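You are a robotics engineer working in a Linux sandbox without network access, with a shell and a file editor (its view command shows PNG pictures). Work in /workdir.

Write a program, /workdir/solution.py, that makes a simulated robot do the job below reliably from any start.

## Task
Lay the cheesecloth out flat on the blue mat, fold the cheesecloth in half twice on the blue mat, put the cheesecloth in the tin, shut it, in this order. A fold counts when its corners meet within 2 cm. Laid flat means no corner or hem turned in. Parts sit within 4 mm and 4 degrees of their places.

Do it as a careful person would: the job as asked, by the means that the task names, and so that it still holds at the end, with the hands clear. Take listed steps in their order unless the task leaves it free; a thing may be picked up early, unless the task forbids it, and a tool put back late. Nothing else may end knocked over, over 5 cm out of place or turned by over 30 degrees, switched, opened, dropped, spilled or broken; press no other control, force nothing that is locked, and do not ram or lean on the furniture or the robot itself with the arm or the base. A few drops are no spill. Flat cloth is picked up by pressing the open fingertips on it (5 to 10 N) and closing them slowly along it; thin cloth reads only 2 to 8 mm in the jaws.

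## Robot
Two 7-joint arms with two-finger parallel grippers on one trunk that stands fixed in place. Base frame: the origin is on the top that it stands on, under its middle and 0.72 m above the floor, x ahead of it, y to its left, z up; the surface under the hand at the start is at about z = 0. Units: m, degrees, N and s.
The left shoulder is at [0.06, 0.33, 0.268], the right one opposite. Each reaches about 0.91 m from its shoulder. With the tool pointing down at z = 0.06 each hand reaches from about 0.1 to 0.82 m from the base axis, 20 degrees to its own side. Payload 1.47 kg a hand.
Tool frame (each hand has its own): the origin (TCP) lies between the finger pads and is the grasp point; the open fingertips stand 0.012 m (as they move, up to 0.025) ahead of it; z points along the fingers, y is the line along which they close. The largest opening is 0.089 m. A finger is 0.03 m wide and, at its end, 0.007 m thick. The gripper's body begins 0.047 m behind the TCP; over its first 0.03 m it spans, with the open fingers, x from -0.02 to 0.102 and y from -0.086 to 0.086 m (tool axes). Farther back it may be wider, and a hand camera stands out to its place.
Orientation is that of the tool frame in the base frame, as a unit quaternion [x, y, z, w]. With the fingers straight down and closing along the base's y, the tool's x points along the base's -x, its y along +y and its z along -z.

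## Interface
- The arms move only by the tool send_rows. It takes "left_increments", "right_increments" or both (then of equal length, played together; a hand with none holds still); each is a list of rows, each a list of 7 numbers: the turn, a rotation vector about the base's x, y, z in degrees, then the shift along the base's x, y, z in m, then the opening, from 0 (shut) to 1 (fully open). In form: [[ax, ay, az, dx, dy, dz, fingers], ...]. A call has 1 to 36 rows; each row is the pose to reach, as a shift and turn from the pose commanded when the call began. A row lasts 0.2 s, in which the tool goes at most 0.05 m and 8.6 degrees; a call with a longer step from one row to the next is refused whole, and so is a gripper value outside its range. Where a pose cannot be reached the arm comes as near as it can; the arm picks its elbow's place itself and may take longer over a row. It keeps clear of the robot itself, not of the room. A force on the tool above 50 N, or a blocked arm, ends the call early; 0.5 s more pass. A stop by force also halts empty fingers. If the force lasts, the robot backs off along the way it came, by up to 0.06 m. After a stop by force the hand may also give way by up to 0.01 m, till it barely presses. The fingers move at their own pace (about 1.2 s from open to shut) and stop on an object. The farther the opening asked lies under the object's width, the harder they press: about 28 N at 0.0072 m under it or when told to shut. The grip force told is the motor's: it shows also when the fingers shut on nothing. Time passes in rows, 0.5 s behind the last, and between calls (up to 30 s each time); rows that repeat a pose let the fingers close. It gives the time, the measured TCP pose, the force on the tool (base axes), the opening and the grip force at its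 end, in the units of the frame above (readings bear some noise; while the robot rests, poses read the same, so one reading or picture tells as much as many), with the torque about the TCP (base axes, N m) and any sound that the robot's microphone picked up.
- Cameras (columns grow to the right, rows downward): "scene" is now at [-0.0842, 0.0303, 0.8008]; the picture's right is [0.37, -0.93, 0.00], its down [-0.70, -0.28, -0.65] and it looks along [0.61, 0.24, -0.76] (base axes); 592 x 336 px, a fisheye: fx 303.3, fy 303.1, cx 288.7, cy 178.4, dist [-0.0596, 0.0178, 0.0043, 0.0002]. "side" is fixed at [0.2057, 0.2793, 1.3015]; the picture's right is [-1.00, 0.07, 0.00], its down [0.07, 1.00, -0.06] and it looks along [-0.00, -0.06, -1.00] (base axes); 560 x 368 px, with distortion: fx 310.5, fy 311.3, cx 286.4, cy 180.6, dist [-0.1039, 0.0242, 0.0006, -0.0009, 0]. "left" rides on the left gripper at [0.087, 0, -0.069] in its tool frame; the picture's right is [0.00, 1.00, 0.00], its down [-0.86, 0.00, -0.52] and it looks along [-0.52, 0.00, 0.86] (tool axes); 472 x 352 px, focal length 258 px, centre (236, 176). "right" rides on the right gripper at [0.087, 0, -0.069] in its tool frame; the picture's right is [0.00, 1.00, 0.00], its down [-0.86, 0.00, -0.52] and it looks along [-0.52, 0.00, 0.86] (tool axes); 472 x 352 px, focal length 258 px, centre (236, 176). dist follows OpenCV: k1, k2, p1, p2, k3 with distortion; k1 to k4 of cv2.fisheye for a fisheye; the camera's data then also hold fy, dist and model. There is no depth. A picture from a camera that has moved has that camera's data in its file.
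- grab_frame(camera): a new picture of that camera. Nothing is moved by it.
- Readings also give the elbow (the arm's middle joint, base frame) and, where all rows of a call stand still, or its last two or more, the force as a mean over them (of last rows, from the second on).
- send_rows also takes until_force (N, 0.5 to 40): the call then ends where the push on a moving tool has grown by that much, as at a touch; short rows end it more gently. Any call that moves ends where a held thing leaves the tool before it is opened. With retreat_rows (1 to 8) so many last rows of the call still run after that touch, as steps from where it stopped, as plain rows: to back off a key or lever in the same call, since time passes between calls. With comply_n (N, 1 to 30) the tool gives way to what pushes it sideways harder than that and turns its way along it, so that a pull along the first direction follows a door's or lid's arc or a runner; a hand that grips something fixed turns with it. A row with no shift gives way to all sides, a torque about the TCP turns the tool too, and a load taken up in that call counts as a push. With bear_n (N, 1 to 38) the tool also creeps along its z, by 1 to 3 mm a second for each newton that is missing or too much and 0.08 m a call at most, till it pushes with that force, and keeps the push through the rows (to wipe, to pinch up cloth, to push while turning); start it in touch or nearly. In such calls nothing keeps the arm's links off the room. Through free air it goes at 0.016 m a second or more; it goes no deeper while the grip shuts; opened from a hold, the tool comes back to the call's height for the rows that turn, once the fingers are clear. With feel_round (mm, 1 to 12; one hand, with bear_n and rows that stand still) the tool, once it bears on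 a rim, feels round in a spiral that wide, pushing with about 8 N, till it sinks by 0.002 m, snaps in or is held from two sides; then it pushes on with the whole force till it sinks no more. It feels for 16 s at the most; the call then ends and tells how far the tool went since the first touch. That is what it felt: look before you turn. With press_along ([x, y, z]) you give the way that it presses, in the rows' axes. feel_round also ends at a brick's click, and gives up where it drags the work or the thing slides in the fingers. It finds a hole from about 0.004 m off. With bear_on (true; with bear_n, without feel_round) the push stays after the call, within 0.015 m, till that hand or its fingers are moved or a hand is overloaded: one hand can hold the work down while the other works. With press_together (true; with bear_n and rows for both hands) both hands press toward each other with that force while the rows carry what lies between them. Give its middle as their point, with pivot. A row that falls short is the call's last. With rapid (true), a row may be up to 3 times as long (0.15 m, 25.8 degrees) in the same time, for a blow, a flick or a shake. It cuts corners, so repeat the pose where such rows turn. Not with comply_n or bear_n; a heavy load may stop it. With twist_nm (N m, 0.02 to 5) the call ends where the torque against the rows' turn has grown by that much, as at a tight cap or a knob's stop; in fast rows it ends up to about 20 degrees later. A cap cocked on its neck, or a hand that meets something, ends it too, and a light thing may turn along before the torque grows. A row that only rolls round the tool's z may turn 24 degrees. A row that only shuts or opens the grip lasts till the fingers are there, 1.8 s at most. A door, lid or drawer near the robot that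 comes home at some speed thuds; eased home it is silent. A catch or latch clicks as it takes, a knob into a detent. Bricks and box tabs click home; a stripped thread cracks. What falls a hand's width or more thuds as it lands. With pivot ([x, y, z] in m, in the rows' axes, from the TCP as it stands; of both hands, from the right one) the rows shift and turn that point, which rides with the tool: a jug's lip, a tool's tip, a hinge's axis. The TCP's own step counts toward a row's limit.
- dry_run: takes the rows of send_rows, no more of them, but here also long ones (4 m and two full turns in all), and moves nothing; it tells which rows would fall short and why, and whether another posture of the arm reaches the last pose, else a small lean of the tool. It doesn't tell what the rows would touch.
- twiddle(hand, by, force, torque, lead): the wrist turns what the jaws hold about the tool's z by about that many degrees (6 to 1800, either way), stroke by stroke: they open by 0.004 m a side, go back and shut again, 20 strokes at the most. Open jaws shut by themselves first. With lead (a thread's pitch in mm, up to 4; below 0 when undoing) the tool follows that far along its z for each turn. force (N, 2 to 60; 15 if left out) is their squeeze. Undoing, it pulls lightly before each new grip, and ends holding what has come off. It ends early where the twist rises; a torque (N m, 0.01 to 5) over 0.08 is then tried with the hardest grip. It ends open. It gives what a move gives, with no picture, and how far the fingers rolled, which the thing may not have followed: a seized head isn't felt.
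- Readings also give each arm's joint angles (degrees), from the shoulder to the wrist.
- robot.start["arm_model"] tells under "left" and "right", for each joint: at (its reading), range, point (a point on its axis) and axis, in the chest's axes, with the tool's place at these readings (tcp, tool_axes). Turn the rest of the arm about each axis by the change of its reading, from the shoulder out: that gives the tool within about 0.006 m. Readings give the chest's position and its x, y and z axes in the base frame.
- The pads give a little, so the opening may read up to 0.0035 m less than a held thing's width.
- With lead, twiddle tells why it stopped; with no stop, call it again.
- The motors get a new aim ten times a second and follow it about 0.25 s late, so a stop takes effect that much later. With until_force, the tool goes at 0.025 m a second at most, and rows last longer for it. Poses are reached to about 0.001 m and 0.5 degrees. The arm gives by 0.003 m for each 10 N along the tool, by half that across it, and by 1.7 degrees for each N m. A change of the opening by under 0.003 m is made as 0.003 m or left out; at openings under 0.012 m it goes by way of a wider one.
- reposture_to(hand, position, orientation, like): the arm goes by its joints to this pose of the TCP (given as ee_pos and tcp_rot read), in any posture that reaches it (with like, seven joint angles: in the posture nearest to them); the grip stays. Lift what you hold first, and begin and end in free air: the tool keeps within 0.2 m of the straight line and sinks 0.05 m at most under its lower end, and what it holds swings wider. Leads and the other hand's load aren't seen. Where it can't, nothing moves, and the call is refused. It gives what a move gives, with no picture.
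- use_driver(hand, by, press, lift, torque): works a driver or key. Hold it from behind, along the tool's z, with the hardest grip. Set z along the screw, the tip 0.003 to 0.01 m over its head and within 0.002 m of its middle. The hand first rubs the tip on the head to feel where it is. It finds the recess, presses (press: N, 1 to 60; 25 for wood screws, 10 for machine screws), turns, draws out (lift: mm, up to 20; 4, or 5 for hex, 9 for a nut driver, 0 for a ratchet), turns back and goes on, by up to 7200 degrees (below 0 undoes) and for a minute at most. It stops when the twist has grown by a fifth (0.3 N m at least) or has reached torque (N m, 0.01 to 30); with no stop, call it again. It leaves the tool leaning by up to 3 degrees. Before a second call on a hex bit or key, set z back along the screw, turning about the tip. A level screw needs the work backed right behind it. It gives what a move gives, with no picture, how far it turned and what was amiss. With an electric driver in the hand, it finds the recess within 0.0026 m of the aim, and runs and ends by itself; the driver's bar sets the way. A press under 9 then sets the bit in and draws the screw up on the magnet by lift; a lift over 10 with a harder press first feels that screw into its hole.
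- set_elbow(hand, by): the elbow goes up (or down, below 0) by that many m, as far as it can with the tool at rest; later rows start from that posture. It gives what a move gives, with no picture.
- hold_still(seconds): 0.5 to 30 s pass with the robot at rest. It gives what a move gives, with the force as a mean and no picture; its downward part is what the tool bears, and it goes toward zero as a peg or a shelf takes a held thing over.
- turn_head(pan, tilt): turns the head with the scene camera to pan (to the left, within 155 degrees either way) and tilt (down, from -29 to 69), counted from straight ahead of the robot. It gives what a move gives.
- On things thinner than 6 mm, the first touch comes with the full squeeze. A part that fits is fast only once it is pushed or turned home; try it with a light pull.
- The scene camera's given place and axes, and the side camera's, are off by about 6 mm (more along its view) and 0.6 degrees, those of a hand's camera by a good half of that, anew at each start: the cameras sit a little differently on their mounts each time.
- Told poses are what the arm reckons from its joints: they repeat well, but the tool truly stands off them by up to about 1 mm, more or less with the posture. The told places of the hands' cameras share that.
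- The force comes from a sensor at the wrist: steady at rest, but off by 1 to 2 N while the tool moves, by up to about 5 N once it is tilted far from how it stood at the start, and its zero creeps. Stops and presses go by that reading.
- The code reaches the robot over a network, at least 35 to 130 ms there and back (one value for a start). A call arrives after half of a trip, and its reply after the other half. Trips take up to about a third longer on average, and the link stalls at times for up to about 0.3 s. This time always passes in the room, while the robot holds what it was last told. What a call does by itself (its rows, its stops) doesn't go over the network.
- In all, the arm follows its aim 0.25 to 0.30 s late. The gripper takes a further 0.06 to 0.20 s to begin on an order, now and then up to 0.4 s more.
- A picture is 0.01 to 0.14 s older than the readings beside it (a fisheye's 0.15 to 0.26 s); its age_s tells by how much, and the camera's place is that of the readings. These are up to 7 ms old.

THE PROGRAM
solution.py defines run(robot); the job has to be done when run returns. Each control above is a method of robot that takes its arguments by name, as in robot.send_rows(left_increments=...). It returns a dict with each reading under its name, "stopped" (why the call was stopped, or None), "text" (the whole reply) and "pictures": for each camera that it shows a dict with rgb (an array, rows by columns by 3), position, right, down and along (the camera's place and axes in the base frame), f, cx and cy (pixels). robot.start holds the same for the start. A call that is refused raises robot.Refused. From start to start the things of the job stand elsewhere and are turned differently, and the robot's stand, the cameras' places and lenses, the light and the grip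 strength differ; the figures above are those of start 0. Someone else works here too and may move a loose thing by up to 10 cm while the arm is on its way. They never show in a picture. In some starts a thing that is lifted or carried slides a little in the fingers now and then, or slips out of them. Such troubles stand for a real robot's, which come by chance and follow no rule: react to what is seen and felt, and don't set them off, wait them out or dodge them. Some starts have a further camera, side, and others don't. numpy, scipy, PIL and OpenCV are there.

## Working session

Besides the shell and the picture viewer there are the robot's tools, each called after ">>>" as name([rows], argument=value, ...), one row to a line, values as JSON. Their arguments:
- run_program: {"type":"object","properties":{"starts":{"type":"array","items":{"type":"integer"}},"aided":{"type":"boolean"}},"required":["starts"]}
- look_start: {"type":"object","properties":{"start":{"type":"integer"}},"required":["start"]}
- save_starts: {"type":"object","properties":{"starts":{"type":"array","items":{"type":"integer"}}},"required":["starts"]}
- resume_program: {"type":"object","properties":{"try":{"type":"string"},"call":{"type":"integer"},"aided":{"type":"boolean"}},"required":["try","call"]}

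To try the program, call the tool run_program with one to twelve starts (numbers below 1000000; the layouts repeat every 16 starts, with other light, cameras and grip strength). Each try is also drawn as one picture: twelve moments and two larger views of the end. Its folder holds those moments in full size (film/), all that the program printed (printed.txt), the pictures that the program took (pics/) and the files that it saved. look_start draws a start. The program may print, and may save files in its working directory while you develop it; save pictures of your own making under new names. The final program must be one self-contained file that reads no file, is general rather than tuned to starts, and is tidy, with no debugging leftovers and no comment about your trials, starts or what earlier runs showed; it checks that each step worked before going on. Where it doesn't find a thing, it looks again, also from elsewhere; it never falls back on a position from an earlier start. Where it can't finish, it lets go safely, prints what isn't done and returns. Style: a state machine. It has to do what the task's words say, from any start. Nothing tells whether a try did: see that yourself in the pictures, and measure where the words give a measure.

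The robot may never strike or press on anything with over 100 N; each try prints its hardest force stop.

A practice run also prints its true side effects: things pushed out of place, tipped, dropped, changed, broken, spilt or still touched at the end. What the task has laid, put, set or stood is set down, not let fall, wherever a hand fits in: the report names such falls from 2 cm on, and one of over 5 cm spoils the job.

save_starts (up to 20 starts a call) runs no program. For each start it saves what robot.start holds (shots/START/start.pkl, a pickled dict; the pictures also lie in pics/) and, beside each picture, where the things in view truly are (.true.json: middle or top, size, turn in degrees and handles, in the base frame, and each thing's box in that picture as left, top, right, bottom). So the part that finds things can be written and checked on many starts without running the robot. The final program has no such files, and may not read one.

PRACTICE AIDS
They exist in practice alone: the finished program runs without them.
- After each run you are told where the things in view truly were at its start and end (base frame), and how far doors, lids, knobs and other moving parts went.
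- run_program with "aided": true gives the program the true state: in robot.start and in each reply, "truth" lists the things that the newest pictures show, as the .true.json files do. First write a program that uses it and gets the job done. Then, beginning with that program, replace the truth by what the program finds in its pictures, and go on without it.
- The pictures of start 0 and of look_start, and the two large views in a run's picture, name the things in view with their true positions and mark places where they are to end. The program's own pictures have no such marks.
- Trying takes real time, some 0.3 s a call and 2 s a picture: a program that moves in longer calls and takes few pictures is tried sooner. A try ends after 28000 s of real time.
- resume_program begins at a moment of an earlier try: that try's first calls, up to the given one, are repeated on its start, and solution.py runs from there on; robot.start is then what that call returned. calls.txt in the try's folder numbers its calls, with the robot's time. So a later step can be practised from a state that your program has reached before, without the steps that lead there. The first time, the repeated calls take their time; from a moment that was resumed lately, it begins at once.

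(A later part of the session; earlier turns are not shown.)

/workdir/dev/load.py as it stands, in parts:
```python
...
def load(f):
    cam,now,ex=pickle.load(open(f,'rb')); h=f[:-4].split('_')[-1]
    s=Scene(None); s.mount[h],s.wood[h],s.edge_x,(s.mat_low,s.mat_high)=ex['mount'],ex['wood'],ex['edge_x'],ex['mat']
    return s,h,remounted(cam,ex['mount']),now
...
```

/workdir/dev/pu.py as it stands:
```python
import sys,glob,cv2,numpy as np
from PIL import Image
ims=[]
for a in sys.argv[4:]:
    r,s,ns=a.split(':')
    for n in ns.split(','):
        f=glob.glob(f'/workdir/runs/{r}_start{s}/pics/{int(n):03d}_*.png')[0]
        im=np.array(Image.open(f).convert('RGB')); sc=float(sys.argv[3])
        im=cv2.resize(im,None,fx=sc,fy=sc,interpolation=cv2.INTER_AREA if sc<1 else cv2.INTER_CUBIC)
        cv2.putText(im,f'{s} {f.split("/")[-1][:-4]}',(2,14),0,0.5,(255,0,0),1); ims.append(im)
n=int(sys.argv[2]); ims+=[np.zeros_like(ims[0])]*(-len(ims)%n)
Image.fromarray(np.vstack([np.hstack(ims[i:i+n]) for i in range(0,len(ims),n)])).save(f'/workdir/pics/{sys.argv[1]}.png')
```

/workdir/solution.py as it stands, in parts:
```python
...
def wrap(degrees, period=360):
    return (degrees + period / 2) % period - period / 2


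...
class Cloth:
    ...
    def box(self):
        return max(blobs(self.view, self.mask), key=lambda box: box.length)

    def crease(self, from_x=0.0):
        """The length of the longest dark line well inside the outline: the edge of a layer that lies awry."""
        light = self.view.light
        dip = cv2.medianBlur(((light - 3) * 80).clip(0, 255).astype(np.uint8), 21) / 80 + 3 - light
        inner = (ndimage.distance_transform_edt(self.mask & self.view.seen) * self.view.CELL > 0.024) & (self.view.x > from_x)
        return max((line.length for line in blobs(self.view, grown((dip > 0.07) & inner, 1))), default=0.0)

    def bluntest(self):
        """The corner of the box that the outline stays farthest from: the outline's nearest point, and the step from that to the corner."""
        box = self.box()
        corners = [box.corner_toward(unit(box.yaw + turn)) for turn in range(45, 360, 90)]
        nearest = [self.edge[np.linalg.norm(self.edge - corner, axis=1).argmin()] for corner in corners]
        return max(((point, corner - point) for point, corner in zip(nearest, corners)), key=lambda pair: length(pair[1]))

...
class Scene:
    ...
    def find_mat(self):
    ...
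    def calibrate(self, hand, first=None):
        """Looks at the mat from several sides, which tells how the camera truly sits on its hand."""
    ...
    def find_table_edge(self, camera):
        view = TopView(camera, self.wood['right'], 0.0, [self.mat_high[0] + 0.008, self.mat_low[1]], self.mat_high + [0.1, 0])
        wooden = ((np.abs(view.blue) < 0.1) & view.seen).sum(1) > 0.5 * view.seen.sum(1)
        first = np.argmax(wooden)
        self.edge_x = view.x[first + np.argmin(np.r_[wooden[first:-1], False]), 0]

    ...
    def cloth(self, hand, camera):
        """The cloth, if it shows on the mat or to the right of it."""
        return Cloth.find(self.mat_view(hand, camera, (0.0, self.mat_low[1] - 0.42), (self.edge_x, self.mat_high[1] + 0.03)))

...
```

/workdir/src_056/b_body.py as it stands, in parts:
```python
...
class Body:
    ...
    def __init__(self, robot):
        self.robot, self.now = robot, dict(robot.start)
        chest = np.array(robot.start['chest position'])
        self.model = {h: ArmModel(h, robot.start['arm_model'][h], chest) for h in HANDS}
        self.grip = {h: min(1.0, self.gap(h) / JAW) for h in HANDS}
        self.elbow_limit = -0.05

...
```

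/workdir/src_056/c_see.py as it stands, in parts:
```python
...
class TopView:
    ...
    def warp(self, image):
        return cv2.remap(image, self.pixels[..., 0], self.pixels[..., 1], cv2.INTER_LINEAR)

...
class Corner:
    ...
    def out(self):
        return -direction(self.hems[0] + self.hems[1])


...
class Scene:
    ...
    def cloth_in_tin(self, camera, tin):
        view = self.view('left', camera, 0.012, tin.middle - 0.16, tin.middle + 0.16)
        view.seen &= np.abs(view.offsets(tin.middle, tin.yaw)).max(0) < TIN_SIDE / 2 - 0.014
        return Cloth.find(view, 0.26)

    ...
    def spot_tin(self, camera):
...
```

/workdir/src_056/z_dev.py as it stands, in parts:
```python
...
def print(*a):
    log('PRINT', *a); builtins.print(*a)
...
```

```bash
cd /workdir && cat > dev/rp.py <<'E'
import sys,glob,json,types,pickle,os,numpy as np
from PIL import Image
mod=types.ModuleType('sol'); sys.modules['sol']=mod; G=mod.__dict__; exec(open('/workdir/solution.py').read(),G)
def cam(run,n):
    f=glob.glob(f'/workdir/runs/{run}/pics/{n:03d}_*.png')[0]
    d=json.load(open(f[:-4]+'.json')); d={k:(np.array(v) if isinstance(v,list) else v) for k,v in d.items()}
    d['rgb']=np.array(Image.open(f).convert('RGB')); return f[:-4].split('_')[-1],d
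def nums(run): return sorted({int(os.path.basename(f)[:3]) for f in glob.glob(f'/workdir/runs/{run}/pics/*.png')})[1:]
def scene(run):
    s=G['Scene'](None); cache=f'/tmp/sc_{run}.pkl'
    if os.path.exists(cache): s.__dict__.update(pickle.load(open(cache,'rb'))); return s
    it=iter(nums(run))
    s.look=lambda hand,*a,**k: G['remounted'](cam(run,next(it))[1],s.mount[hand])
    first=s.find_mat(); s.calibrate('right',first); s.find_table_edge(G['remounted'](first[0],s.mount['right'])); s.calibrate('left')
    del s.look; pickle.dump(s.__dict__,open(cache,'wb')); return s
def view(run,s,n):
    h,c=cam(run,n); return h,G['remounted'](c,s.mount[h])
L=G['length']; U=G['unit']; wrap=G['wrap']
if __name__=='__main__':
  for a in sys.argv[1:]:
    r,st,ns=a.split(':'); run=f'{r}_start{st}'; s=scene(run); print(run,'mat',s.mat_low.round(3),s.mat_high.round(3),'edge',round(s.edge_x,3))
    for n in map(int,ns.split(',')):
        h,c=view(run,s,n); cl=s.cloth(h,c); b=cl.box(); p,step=cl.bluntest()
        print(n,f'sight {cl.in_sight.mean():.2f} ext',((cl.edge.min(0)-s.mat_low)*1000).round(),((cl.edge.max(0)-s.mat_high)*1000).round(),f'area {cl.area/0.297**2:.3f} fill {cl.area/b.length/b.width:.3f} box {b.length:.3f} {b.width:.3f} yaw {wrap(b.yaw,90):.1f} blunt',p.round(3),(step*1000).round(),f'{L(step):.3f} crease {cl.crease():.3f} {cl.crease(b.middle[0]):.3f} over {np.ptp(cl.edge@U(wrap(b.yaw,90)+90))-0.1485:.4f}')
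E
grep -n "CLOTH_SIDE =" solution.py; python3 dev/rp.py 056:1008:127,236,238,278,280,282,319,321,323,359,369 056:1009:76,78,121,131,133,142,144,315,317,319,321,362,364,366,368,408,410 056:1013:136,145,148,237,246 056:1019:108,111,113 056:1011:120,129
python3 dev/pu.py m1 4 0.9 056:1019:48,67,76,92,108,111,113,125,141,151,165,181,191,231,241,243,245,250,259,268 056:1011:120,129,131,134,139,142,150,159
```

```text
24:CLOTH_SIDE = 0.298
056_start1008 mat [0.136 0.   ] [0.516 0.4  ] edge 0.549
127 sight 1.00 ext [142. 164.] [-73. -73.] area 0.272 fill 0.913 box 0.166 0.159 yaw -1.9 blunt [0.284 0.181] [-10. -12.] 0.016 crease 0.023 0.000 over 0.0101
236 sight 1.00 ext [48. 38.] [-33. -63.] area 0.866 fill 0.863 box 0.298 0.298 yaw 5.3 blunt [0.463 0.055] [ 42. -11.] 0.044 crease 0.071 0.000 over 0.1486
238 sight 1.00 ext [48. 36.] [-33. -64.] area 0.865 fill 0.861 box 0.298 0.297 yaw 5.1 blunt [0.463 0.052] [ 41. -10.] 0.042 crease 0.069 0.002 over 0.1487
278 sight 1.00 ext [42. 29.] [-23. -46.] area 0.959 fill 0.937 box 0.303 0.298 yaw 6.1 blunt [0.183 0.299] [-14.  23.] 0.027 crease 0.012 0.000 over 0.1488
280 sight 0.99 ext [42. 29.] [-22. -46.] area 0.960 fill 0.938 box 0.304 0.298 yaw 6.2 blunt [0.182 0.299] [-13.  23.] 0.027 crease 0.029 0.000 over 0.1486
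282 sight 1.00 ext [42. 29.] [-22. -46.] area 0.961 fill 0.937 box 0.305 0.297 yaw 6.4 blunt [0.182 0.299] [-15.  22.] 0.026 crease 0.013 0.000 over 0.1480
319 sight 1.00 ext [45. 28.] [-17. -49.] area 0.963 fill 0.935 box 0.306 0.297 yaw 6.1 blunt [0.186 0.295] [-12.  25.] 0.028 crease 0.006 0.000 over 0.1478
321 sight 0.99 ext [44. 28.] [-16. -49.] area 0.964 fill 0.937 box 0.305 0.298 yaw 5.9 blunt [0.199 0.306] [-24.  15.] 0.028 crease 0.007 0.000 over 0.1485
323 sight 1.00 ext [44. 27.] [-17. -49.] area 0.964 fill 0.934 box 0.306 0.297 yaw 6.0 blunt [0.184 0.294] [-11.  26.] 0.028 crease 0.006 0.000 over 0.1481
359 sight 1.00 ext [46. 27.] [-18. -48.] area 0.960 fill 0.931 box 0.307 0.296 yaw 6.4 blunt [0.485 0.071] [ 26. -13.] 0.030 crease 0.004 0.000 over 0.1473
369 sight 1.00 ext [61. 13.] [  0. -63.] area 0.981 fill 0.960 box 0.303 0.298 yaw 5.7 blunt [0.212 0.298] [-18.   9.] 0.020 crease 0.000 0.000 over 0.1489
056_start1009 mat [0.036 0.049] [0.416 0.45 ] edge 0.45
76 sight 0.93 ext [80. 94.] [6. 3.] area 1.007 fill 0.950 box 0.308 0.304 yaw 0.9 blunt [0.122 0.439] [-7. 12.] 0.014 crease 0.000 0.000 over 0.1595
78 sight 0.93 ext [80. 94.] [6. 3.] area 1.008 fill 0.958 box 0.306 0.303 yaw 1.4 blunt [0.121 0.439] [-6.  8.] 0.010 crease 0.000 0.000 over 0.1575
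121 sight 1.00 ext [195. 187.] [-15. -61.] area 0.271 fill 0.930 box 0.169 0.152 yaw 1.8 blunt [0.242 0.241] [-9. -9.] 0.013 crease 0.117 0.063 over 0.0036
131 sight 1.00 ext [193. 187.] [-17. -58.] area 0.271 fill 0.929 box 0.164 0.156 yaw 3.8 blunt [0.39  0.243] [11. -3.] 0.011 crease 0.115 0.059 over 0.0076
133 sight 1.00 ext [193. 186.] [-17. -58.] area 0.271 fill 0.930 box 0.164 0.157 yaw 4.4 blunt [0.396 0.251] [  5. -11.] 0.012 crease 0.115 0.059 over 0.0079
142 sight 1.00 ext [190. 187.] [-15. -46.] area 0.285 fill 0.917 box 0.166 0.165 yaw 5.2 blunt [0.232 0.378] [-8. 14.] 0.016 crease 0.040 0.003 over 0.0163
144 sight 1.00 ext [193. 188.] [-15. -49.] area 0.280 fill 0.924 box 0.164 0.163 yaw 5.4 blunt [0.236 0.378] [-9. 12.] 0.015 crease 0.043 0.000 over 0.0147
315 sight 0.94 ext [83. 94.] [6. 2.] area 0.981 fill 0.938 box 0.305 0.302 yaw 0.9 blunt [0.399 0.419] [21. 34.] 0.040 crease 0.000 0.000 over 0.1568
317 sight 0.94 ext [84. 94.] [6. 2.] area 0.978 fill 0.939 box 0.305 0.301 yaw 0.9 blunt [0.398 0.419] [22. 33.] 0.040 crease 0.000 0.000 over 0.1567
319 sight 0.93 ext [82. 95.] [7. 2.] area 0.979 fill 0.937 box 0.304 0.303 yaw 1.4 blunt [0.398 0.419] [22. 34.] 0.040 crease 0.000 0.000 over 0.1545
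321 sight 0.94 ext [83. 94.] [7. 2.] area 0.980 fill 0.939 box 0.304 0.302 yaw 1.2 blunt [0.402 0.418] [17. 35.] 0.039 crease 0.000 0.000 over 0.1555
362 sight 0.93 ext [78. 95.] [ 8. 17.] area 0.979 fill 0.926 box 0.306 0.305 yaw 3.9 blunt [0.409 0.197] [ 24. -33.] 0.041 crease 0.000 0.000 over 0.1561
364 sight 0.92 ext [78. 95.] [ 8. 16.] area 0.980 fill 0.926 box 0.306 0.305 yaw 3.9 blunt [0.416 0.201] [ 18. -37.] 0.041 crease 0.000 0.000 over 0.1559
366 sight 0.92 ext [76. 94.] [ 6. 17.] area 0.976 fill 0.919 box 0.307 0.305 yaw 4.0 blunt [0.404 0.192] [ 29. -29.] 0.041 crease 0.000 0.000 over 0.1565
368 sight 0.92 ext [78. 94.] [ 8. 17.] area 0.978 fill 0.927 box 0.306 0.304 yaw 4.2 blunt [0.41  0.197] [ 24. -32.] 0.040 crease 0.000 0.000 over 0.1551
408 sight 0.93 ext [80. 96.] [ 6. 12.] area 0.980 fill 0.936 box 0.307 0.301 yaw 2.2 blunt [0.395 0.183] [ 32. -26.] 0.041 crease 0.000 0.000 over 0.1578
410 sight 0.93 ext [81. 96.] [ 6. 12.] area 0.979 fill 0.934 box 0.307 0.301 yaw 2.0 blunt [0.394 0.181] [ 33. -25.] 0.041 crease 0.000 0.000 over 0.1586
056_start1013 mat [0.137 0.051] [0.515 0.45 ] edge 0.549
136 sight 1.00 ext [140. 179.] [-77. -54.] area 0.278 fill 0.947 box 0.162 0.159 yaw -1.9 blunt [0.282 0.244] [-5. -9.] 0.011 crease 0.039 0.008 over 0.0138
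145 sight 1.00 ext [143. 180.] [-74. -52.] area 0.280 fill 0.937 box 0.165 0.159 yaw -1.7 blunt [0.283 0.246] [ -4. -11.] 0.012 crease 0.027 0.000 over 0.0166
148 sight 1.00 ext [143. 180.] [-74. -54.] area 0.278 fill 0.941 box 0.164 0.158 yaw -2.5 blunt [0.284 0.246] [-5. -9.] 0.010 crease 0.023 0.004 over 0.0157
237 sight 1.00 ext [141. 176.] [-76. -64.] area 0.268 fill 0.938 box 0.159 0.158 yaw -2.9 blunt [0.288 0.379] [-3. 14.] 0.014 crease 0.043 0.013 over 0.0096
246 sight 1.00 ext [143. 178.] [-74. -60.] area 0.275 fill 0.944 box 0.161 0.159 yaw -2.1 blunt [0.289 0.38 ] [-4. 16.] 0.016 crease 0.075 0.018 over 0.0126
056_start1019 mat [ 0.135 -0.   ] [0.514 0.399] edge 0.549
108 sight 1.00 ext [57. 51.] [-24. -77.] area 0.490 fill 0.557 box 0.300 0.259 yaw 3.7 blunt [0.375 0.199] [ 131. -130.] 0.185 crease 0.018 0.006 over 0.1105
111 sight 0.94 ext [58. 49.] [-54. -78.] area 0.480 fill 0.606 box 0.269 0.260 yaw 3.9 blunt [0.36  0.182] [ 117. -116.] 0.165 crease 0.005 0.000 over 0.1110
113 sight 0.94 ext [58. 49.] [-47. -78.] area 0.484 fill 0.594 box 0.277 0.260 yaw 4.0 blunt [0.36  0.182] [ 125. -115.] 0.170 crease 0.004 0.000 over 0.1110
056_start1011 mat [0.085 0.051] [0.464 0.45 ] edge 0.5
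120 sight 1.00 ext [189. 179.] [-27. -59.] area 0.283 fill 0.945 box 0.164 0.161 yaw 0.0 blunt [0.426 0.233] [11. -3.] 0.012 crease 0.006 0.000 over 0.0125
129 sight 1.00 ext [191. 179.] [-25. -58.] area 0.287 fill 0.952 box 0.164 0.162 yaw 0.0 blunt [0.433 0.24 ] [ 6. -9.] 0.011 crease 0.000 0.000 over 0.0135
```

View /workdir/pics/m1.png

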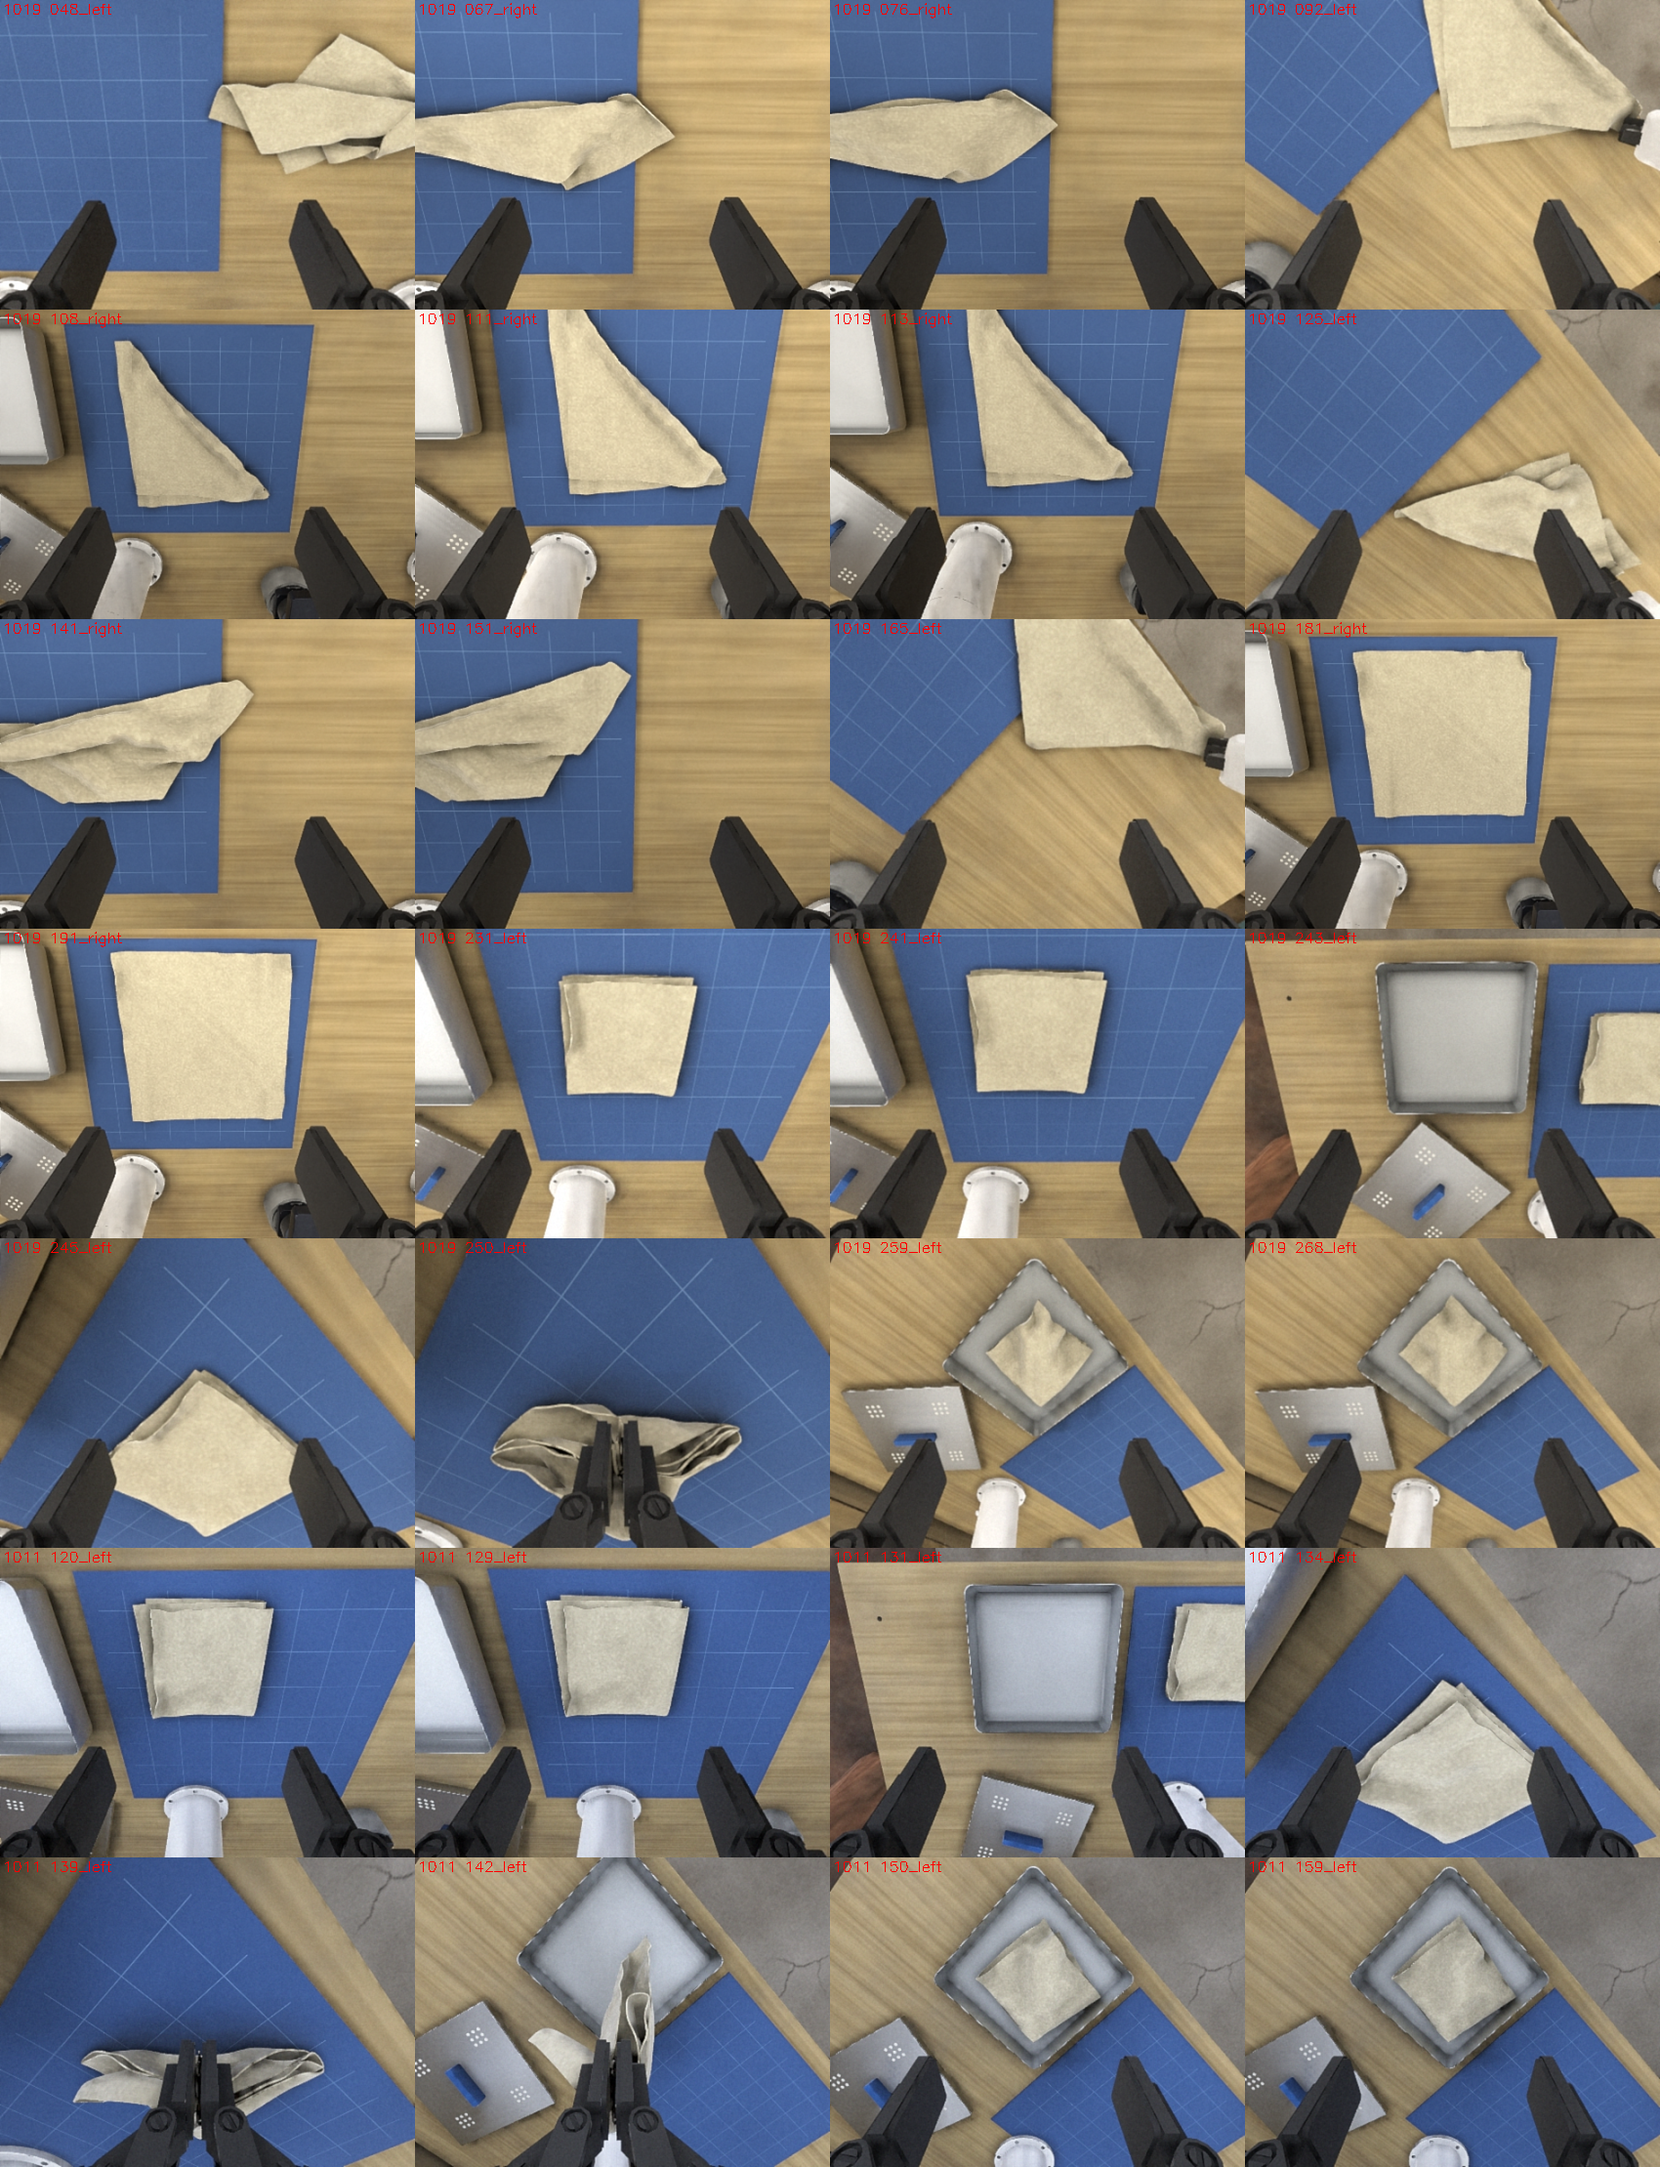

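```bash
cd /workdir && cat > dev/rq.py <<'E'
from rp import *
import cv2
ims=[]
for run in sys.argv[1:]:
    s=scene(run); out=[]
    prev=None
    for n in nums(run)[8:]:
        h,c=view(run,s,n)
        if h!='left': continue
        if c['position'][2]<0.33 or c['position'][1]<0.45: continue
        if n>270 and run.endswith('1013'): break
        r,t=s.spot_tin(c)
        if t is None: continue
        cl=s.cloth_in_tin(c,t)
        if cl is None: continue
        b=cl.box(); y=wrap(b.yaw,90)
        key=tuple(c['position'].round(3))
        print(run,n,f'area {cl.area/0.297**2:.3f} fill {cl.area/b.length/b.width:.3f} x {np.ptp(cl.edge@U(y)):.3f} y {np.ptp(cl.edge@U(y+90)):.3f} yaw {y:.0f} diag {np.ptp(cl.edge@U(y+45)):.3f} {np.ptp(cl.edge@U(y-45)):.3f} crease {cl.crease():.3f}')
        v=cl.view; im=v.warp(c['rgb'])[50:-50,50:-50][::-1,::-1].copy(); im=cv2.resize(im,(330,330),interpolation=cv2.INTER_CUBIC); cv2.putText(im,f'{run[-4:]} {n}',(2,14),0,0.5,(255,0,0),1); out.append(im)
    if out: ims+=[out[0],out[-1]]
n=6; ims+=[np.zeros_like(ims[0])]*(-len(ims)%n)
Image.fromarray(np.vstack([np.hstack(ims[i:i+n]) for i in range(0,len(ims),n)])).save('/workdir/pics/m1.png')
E
cd dev; for s in 1010 1012 1014 1015 1016 1017 1018; do python3 -c "from rp import *; scene('056_start$s')" & done; wait; python3 rq.py 056_start{1008,1010,1011,1012,1014,1015,1016,1017,1018,1019}; sed -n 1,400p ../src/b_body.py
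```

```text
056_start1008 146 area 0.223 fill 0.854 x 0.156 y 0.147 yaw 1 diag 0.197 0.178 crease 0.017
056_start1008 147 area 0.223 fill 0.850 x 0.157 y 0.147 yaw 2 diag 0.196 0.179 crease 0.014
056_start1008 155 area 0.230 fill 0.864 x 0.159 y 0.146 yaw 2 diag 0.198 0.180 crease 0.000
056_start1008 156 area 0.229 fill 0.868 x 0.158 y 0.147 yaw 2 diag 0.198 0.180 crease 0.000
056_start1008 167 area 0.230 fill 0.869 x 0.158 y 0.147 yaw 2 diag 0.198 0.180 crease 0.000
056_start1008 168 area 0.230 fill 0.863 x 0.159 y 0.147 yaw 2 diag 0.198 0.180 crease 0.000
056_start1010 150 area 0.209 fill 0.848 x 0.149 y 0.145 yaw 0 diag 0.202 0.174 crease 0.011
056_start1010 151 area 0.209 fill 0.854 x 0.148 y 0.146 yaw 0 diag 0.201 0.174 crease 0.011
056_start1010 159 area 0.233 fill 0.928 x 0.147 y 0.149 yaw 1 diag 0.203 0.187 crease 0.000
056_start1010 160 area 0.232 fill 0.932 x 0.147 y 0.149 yaw 1 diag 0.203 0.187 crease 0.000
056_start1010 178 area 0.233 fill 0.932 x 0.148 y 0.149 yaw 1 diag 0.203 0.186 crease 0.000
056_start1010 179 area 0.232 fill 0.933 x 0.148 y 0.148 yaw 1 diag 0.203 0.187 crease 0.000
056_start1011 142 area 0.082 fill 0.623 x 0.163 y 0.070 yaw 39 diag 0.115 0.134 crease 0.023
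056_start1011 150 area 0.242 fill 0.932 x 0.147 y 0.154 yaw -6 diag 0.199 0.198 crease 0.000
056_start1011 151 area 0.242 fill 0.930 x 0.147 y 0.154 yaw -7 diag 0.200 0.198 crease 0.000
056_start1011 159 area 0.246 fill 0.933 x 0.148 y 0.157 yaw -6 diag 0.203 0.198 crease 0.000
056_start1011 160 area 0.246 fill 0.934 x 0.148 y 0.157 yaw -6 diag 0.203 0.198 crease 0.000
056_start1012 150 area 0.231 fill 0.941 x 0.147 y 0.147 yaw 2 diag 0.200 0.192 crease 0.002
056_start1012 151 area 0.231 fill 0.943 x 0.147 y 0.146 yaw 2 diag 0.200 0.192 crease 0.000
056_start1012 159 area 0.244 fill 0.947 x 0.150 y 0.150 yaw 2 diag 0.204 0.197 crease 0.000
056_start1012 160 area 0.244 fill 0.956 x 0.148 y 0.152 yaw 1 diag 0.204 0.197 crease 0.000
056_start1012 179 area 0.244 fill 0.960 x 0.148 y 0.151 yaw 1 diag 0.203 0.196 crease 0.000
056_start1012 180 area 0.244 fill 0.954 x 0.148 y 0.152 yaw 1 diag 0.204 0.196 crease 0.000
056_start1014 149 area 0.206 fill 0.903 x 0.150 y 0.133 yaw 3 diag 0.190 0.176 crease 0.000
056_start1014 150 area 0.206 fill 0.903 x 0.151 y 0.133 yaw 3 diag 0.190 0.175 crease 0.000
056_start1014 158 area 0.222 fill 0.929 x 0.149 y 0.141 yaw 2 diag 0.194 0.184 crease 0.000
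056_start1014 159 area 0.222 fill 0.927 x 0.149 y 0.142 yaw 2 diag 0.194 0.183 crease 0.000
056_start1014 176 area 0.221 fill 0.934 x 0.149 y 0.139 yaw 4 diag 0.193 0.185 crease 0.000
056_start1014 177 area 0.221 fill 0.933 x 0.149 y 0.139 yaw 4 diag 0.193 0.185 crease 0.000
056_start1014 179 area 0.229 fill 0.864 x 0.163 y 0.143 yaw 7 diag 0.181 0.199 crease 0.000
056_start1015 152 area 0.243 fill 0.948 x 0.151 y 0.150 yaw 0 diag 0.201 0.199 crease 0.000
056_start1015 153 area 0.244 fill 0.942 x 0.151 y 0.151 yaw 0 diag 0.201 0.199 crease 0.000
056_start1015 161 area 0.248 fill 0.963 x 0.150 y 0.151 yaw 1 diag 0.203 0.200 crease 0.004
056_start1015 162 area 0.248 fill 0.962 x 0.150 y 0.151 yaw 1 diag 0.203 0.200 crease 0.006
056_start1016 150 area 0.239 fill 0.952 x 0.147 y 0.150 yaw 6 diag 0.201 0.196 crease 0.009
056_start1016 151 area 0.239 fill 0.951 x 0.147 y 0.150 yaw 6 diag 0.201 0.196 crease 0.009
056_start1016 159 area 0.246 fill 0.966 x 0.148 y 0.151 yaw 5 diag 0.203 0.199 crease 0.002
056_start1016 160 area 0.246 fill 0.965 x 0.148 y 0.151 yaw 5 diag 0.203 0.199 crease 0.009
056_start1016 185 area 0.246 fill 0.965 x 0.148 y 0.151 yaw 5 diag 0.203 0.199 crease 0.010
056_start1016 186 area 0.246 fill 0.965 x 0.148 y 0.151 yaw 5 diag 0.203 0.199 crease 0.010
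056_start1017 167 area 0.237 fill 0.947 x 0.149 y 0.148 yaw 0 diag 0.197 0.197 crease 0.001
056_start1017 168 area 0.236 fill 0.948 x 0.148 y 0.148 yaw 1 diag 0.198 0.196 crease 0.000
056_start1017 176 area 0.246 fill 0.957 x 0.149 y 0.151 yaw 1 diag 0.202 0.198 crease 0.000
056_start1017 177 area 0.245 fill 0.954 x 0.149 y 0.151 yaw 1 diag 0.202 0.198 crease 0.000
056_start1017 200 area 0.247 fill 0.970 x 0.150 y 0.150 yaw 0 diag 0.202 0.198 crease 0.001
056_start1017 201 area 0.247 fill 0.970 x 0.150 y 0.150 yaw 0 diag 0.202 0.198 crease 0.000
056_start1017 218 area 0.248 fill 0.968 x 0.150 y 0.151 yaw 1 diag 0.202 0.198 crease 0.000
056_start1017 219 area 0.248 fill 0.971 x 0.150 y 0.150 yaw 0 diag 0.202 0.198 crease 0.000
056_start1018 146 area 0.244 fill 0.962 x 0.148 y 0.151 yaw 0 diag 0.199 0.201 crease 0.000
056_start1018 147 area 0.243 fill 0.954 x 0.149 y 0.151 yaw 0 diag 0.199 0.200 crease 0.000
056_start1018 155 area 0.248 fill 0.959 x 0.150 y 0.152 yaw 0 diag 0.200 0.201 crease 0.000
056_start1018 156 area 0.248 fill 0.959 x 0.150 y 0.152 yaw 0 diag 0.201 0.202 crease 0.001
056_start1019 259 area 0.198 fill 0.865 x 0.142 y 0.142 yaw 0 diag 0.187 0.175 crease 0.000
056_start1019 260 area 0.198 fill 0.858 x 0.142 y 0.143 yaw -1 diag 0.187 0.175 crease 0.000
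056_start1019 268 area 0.218 fill 0.919 x 0.144 y 0.145 yaw 0 diag 0.195 0.179 crease 0.007
056_start1019 269 area 0.215 fill 0.916 x 0.143 y 0.145 yaw 0 diag 0.194 0.178 crease 0.007

# ---------------------------------------------------------------- the arms

class Body:
    """Moves the arms. It keeps them from stretching fully, winding up, or backing an elbow into the room."""
    ROW = 0.2

    def __init__(self, robot):
        self.robot, self.now = robot, dict(robot.start)
        chest = np.array(robot.start['chest position'])
        self.model = {h: ArmModel(h, robot.start['arm_model'][h], chest) for h in HANDS}
        self.grip = {h: min(1.0, self.gap(h) / JAW) for h in HANDS}
        self.elbow_limit = -0.05

    def gap(self, hand):
        return self.now[hand + '_finger_gap']

    def holds(self, hand):
        return self.grip[hand] == 0 and self.gap(hand) > 0.0012

    def joints(self, hand):
        return self.now[hand + '_joint angles']

    def pose(self, hand):
        pos, rot = np.array(self.now[hand + '_ee_pos']), Rotation.from_quat(self.now[hand + '_tcp_rot'])
        z = rot.apply([0, 0, 1])
        lean = unit(heading(z)) * math.degrees(math.atan2(length(z[:2]), -z[2]))
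        yaw = heading((Rotation.from_rotvec([-lean[1], lean[0], 0], degrees=True) * rot).apply([-1, 0, 0]))
        wound = azimuth(hand, pos) - 180 + self.joints(hand)[6] * (1 if hand == 'left' else -1)
        return Pose(pos, wound + wrap(yaw - wound), lean)

    def call(self, control, **arguments):
        try:
            reply = getattr(self.robot, control)(**arguments)
        except self.robot.Refused as refusal:
            raise Setback(f'{control} was refused: {refusal}') from None
        self.now.update(reply)
        return reply

    def picture(self, camera):
        return self.call('grab_frame', camera=camera)['pictures'][camera]

    def sound(self, posture, spare=0.0):
        """Whether a posture keeps within the limits; spare (0 to 1) asks for room beyond them."""
        joints, elbow, error = posture
        return (error < 0.004 and joints[1] > -65 and 20 + 30 * spare < joints[3] < 178 - 8 * spare and abs(joints[6]) < 174 - 4 * spare
                and elbow[0] > max(self.elbow_limit + 0.04, -0.04) * spare + self.elbow_limit * (1 - spare))

    def easy(self, hand, pose, spare=1.0):
        return (pose.pos + pose.rot.apply(EYE))[0] > self.elbow_limit and self.sound(self.model[hand].upright(pose), spare)

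    def eased(self, hand, place, yaw, way=None, lean=(0, 0), spare=1.0):
        """The fingertips at a place, the tool leaning no more than the arm needs: along way, or else radially."""
        for more in range(0, 50, 5):
            pose = Pose.tips_at(place, yaw, lean + more * relief(hand, place, way))
            if self.easy(hand, pose, spare):
                return pose
        raise Setback(f'the {hand} hand does not reach {np.round(place, 2)}')

    def route(self, goals, speed, turn):
        """Rows for each hand through its poses; the hands pass their poses together."""
        goals = {h: g if isinstance(g, list) else [g] for h, g in goals.items()}
        last, rows = {h: self.pose(h) for h in goals}, {h: [] for h in goals}
        for i in range(max(map(len, goals.values()))):
            ahead = {h: g[min(i, len(g) - 1)] for h, g in goals.items()}
            seconds = max(max(length(ahead[h].pos - last[h].pos) / speed,
                              math.hypot(ahead[h].yaw - last[h].yaw, length(ahead[h].lean - last[h].lean)) / turn)
                          for h in goals)
            count = max(1, math.ceil(seconds / self.ROW - 0.01))
            for h in goals:
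                rows[h] += [last[h].toward(ahead[h], k / count) for k in range(1, count + 1)]
            last = ahead
        return rows

    def passable(self, hand, rows):
        joints = self.joints(hand)
        for pose in rows:
            posture = self.model[hand].solve(joints, pose, 4)
            joints = posture[0]
            if not self.sound(posture):
                return False
        return True

    def apart(self, rows):
        """Whether the hands keep clear of each other."""
        here = {hand: self.pose(hand) for hand in HANDS}
        count = len(next(iter(rows.values())))
        least = min(0.012, here['left'].room_to(here['right']) - 0.002)
        return all(left.room_to(right) > least for left, right in zip(*(rows.get(h, [here[h]] * count) for h in HANDS)))

    def relieved(self, hand, rows):
        """The same path of the fingertips, the tool leaning by as much more as the arm needs to pass."""
        rise = np.minimum(1, 3 * np.arange(1, len(rows) + 1) / len(rows))
        for more in range(0, 35, 5):
            for shares in (np.minimum(rise, np.r_[rise[-2::-1], 0]), rise):
                leaning = [Pose.tips_at(pose.tips, pose.yaw, pose.lean + more * share * relief(hand, pose.tips))
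                           for pose, share in zip(rows, shares)]
                if self.passable(hand, leaning):
                    return leaning
        return rows

    def play(self, rows, grips=None, **options):
        """Sends the rows, in as many calls as it takes. grips gives each hand's opening, one for all rows or one each."""
        count = len(next(iter(rows.values())))
        grips = {h: np.broadcast_to((grips or {}).get(h, self.grip[h]), count) for h in rows}
        done = 0
        while done < count:
            starts = {h: self.pose(h) for h in rows}
            end = min(count, done + 36)
            end = next((i for i in range(done + 1, end) if any(abs(rows[h][i].yaw - starts[h].yaw) > 150 for h in rows)), end)
            increments = {h + '_increments': [[*(pose.rot * starts[h].rot.inv()).as_rotvec(degrees=True).tolist(),
                                               *(pose.pos - starts[h].pos).tolist(), float(grip)]
                                              for pose, grip in zip(rows[h][done:end], grips[h][done:end])] for h in rows}
            self.grip.update({h: float(grips[h][end - 1]) for h in rows})
            reply = self.call('send_rows', **increments, **options)
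            if reply['stopped']:
                break
            done = end
        return reply

    def move(self, goals, speed=0.22, turn=38, grips=None, wait=0, may_lean=False, **options):
        """Moves the hands along straight lines. With a stop asked for in options, tells whether that stop came."""
        rows = self.route(goals, speed, turn)
        if may_lean:
            rows = self.route({h: self.relieved(h, poses) for h, poses in rows.items()}, min(0.24, 1.5 * speed), turn)
        for hand, poses in rows.items():
            if not self.passable(hand, poses):
                raise Setback(f'the {hand} arm cannot go straight to {poses[-1].pos.round(2)}')
            poses += poses[-1:] * wait
        if not self.apart(rows):
            raise Setback('the hands would come too near each other')
        holding = list(filter(self.holds, rows))
        stopped = self.play(rows, grips, **options)['stopped']
        if stopped and 'left the tool' in stopped and not holding:      # empty jaws have merely come off the cloth
            return self.move(goals, speed, turn, grips, wait, may_lean, **options)
        if stopped and not options:
            raise Setback(stopped)
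        if not options:
            self.arrive({hand: poses[-1] for hand, poses in rows.items()})
        return bool(stopped)

    def arrive(self, ends):
        """Makes good what a move has left undone, as it does after a press."""
        def short():
            return {hand: pose for hand, pose in ends.items() if length(pose.pos - self.pose(hand).pos) > 0.012}

        if short() and 'out of reach' not in self.now['text']:
            self.play(self.route(short(), 0.1, 38))
        for hand, pose in short().items():
            raise Setback(f'the {hand} hand fell short of {pose.pos.round(2)}')

    def direct(self, hand, poses):
        """Whether the hand had best go through the poses in straight lines, rather than take a new posture."""
        here, rows = self.pose(hand), self.route({hand: poses}, 0.22, 38)
        return (length(poses[0].pos - here.pos) < 0.35 and abs(poses[0].yaw - here.yaw) < 65 and abs(self.joints(hand)[2]) < 25
                and self.passable(hand, rows[hand]) and self.apart(rows))

    def reposture(self, hand, pose):
        """Goes to a pose by the joints. Where the robot finds no such way, it goes in straight lines, first up and ahead."""
        posture = self.model[hand].upright(pose)
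        if not self.sound(posture):
            raise Setback(f'the {hand} hand does not reach {pose.pos.round(2)}')
        try:
            self.call('reposture_to', hand=hand, position=pose.pos.tolist(), orientation=pose.rot.as_quat().tolist(),
                      like=posture[0].tolist())
        except Setback:
            here = self.pose(hand)
            self.move({hand: [self.eased(hand, np.maximum(here.tips, [0.3, -1, 0.18]), here.yaw), pose]}, may_lean=True)

    def go(self, hand, pose):
        """Takes an empty hand to a pose, from free air to free air, and opens it."""
        if self.direct(hand, [pose]):
            self.move({hand: pose}, grips={hand: 1.0})
            return
        self.reposture(hand, pose)
        if self.grip[hand] < 0.95:
            self.set_grips({hand: 1.0})

    def hover(self, poses, opening, height=0.05):
        """Brings empty hands to that height over their poses."""
        for hand, pose in poses.items():
            if not self.direct(hand, [pose.moved(height * UP), pose]):
                self.reposture(hand, self.eased(hand, pose.tips + (height + 0.04) * UP, pose.yaw))
        self.move({h: pose.moved(height * UP) for h, pose in poses.items()}, grips=dict.fromkeys(poses, opening))

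    def close_together(self):
        return length(self.pose('left').tips - self.pose('right').tips) < 0.19

    def withdraw(self, hands):
        """Lifts open hands clear: away from their own arm's foot where they are close to it, and the right one away from the left."""
        if self.close_together():
            self.move({hand: self.pose(hand).moved(0.05 * UP) for hand in hands})
            if 'right' in hands:
                self.move({'right': self.pose('right').moved([0, -0.2, 0.04])}, may_lean=True)
            return
        goals = {}
        for hand in hands:
            here = self.pose(hand)
            away = np.r_[unit(azimuth(hand, here.tips)), 0] * max(0, 0.16 - length(here.tips[:2] - SHOULDER[hand]))
            goals[hand] = [here.moved(0.035 * UP + 0.3 * away), self.eased(hand, here.tips + 0.09 * UP + away, here.yaw)]
        self.move(goals, may_lean=True)

    def park(self, hand):
        pose = Pose.tips_at([0.38, 0.56, 0.2], -150) if hand == 'left' else Pose.tips_at([0.40, -0.42, 0.2], -180)
        if length(pose.pos - self.pose(hand).pos) > 0.02:
            self.go(hand, pose)

    def set_grips(self, grips):
        self.call('send_rows', **{h + '_increments': [[0] * 6 + [grip]] for h, grip in grips.items()})
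        self.grip.update(grips)

    def view_pose(self, hand, point, height, yaws=None):
        """An easy pose from which the hand's camera, that high up, has the point in the part of its picture above the fingers."""
        here, options = self.pose(hand), []
        for yaw in yaws if yaws is not None else [here.yaw, *range(-360, 0, 45)]:
            yaw = wrist_yaw(hand, point, yaw)
            for lean, spare in ((15, 1.0), (0, 0.6), (30, 1.0), (-15, 1.0)):
                eye = np.r_[point[:2] - unit(yaw) * height * math.tan(math.radians(22 - lean)), height]
                pose = Pose.placing(EYE, eye, yaw, -unit(yaw) * lean)
                options.append((abs(yaw - here.yaw) + 3 * abs(lean - 12) + 200 * length(pose.pos - here.pos), pose, spare))
        for _, pose, spare in sorted(options, key=lambda option: option[0]):
            if self.easy(hand, pose, spare):
                return pose
        raise Setback(f'the {hand} camera cannot be brought over {np.round(point, 2)}')
```

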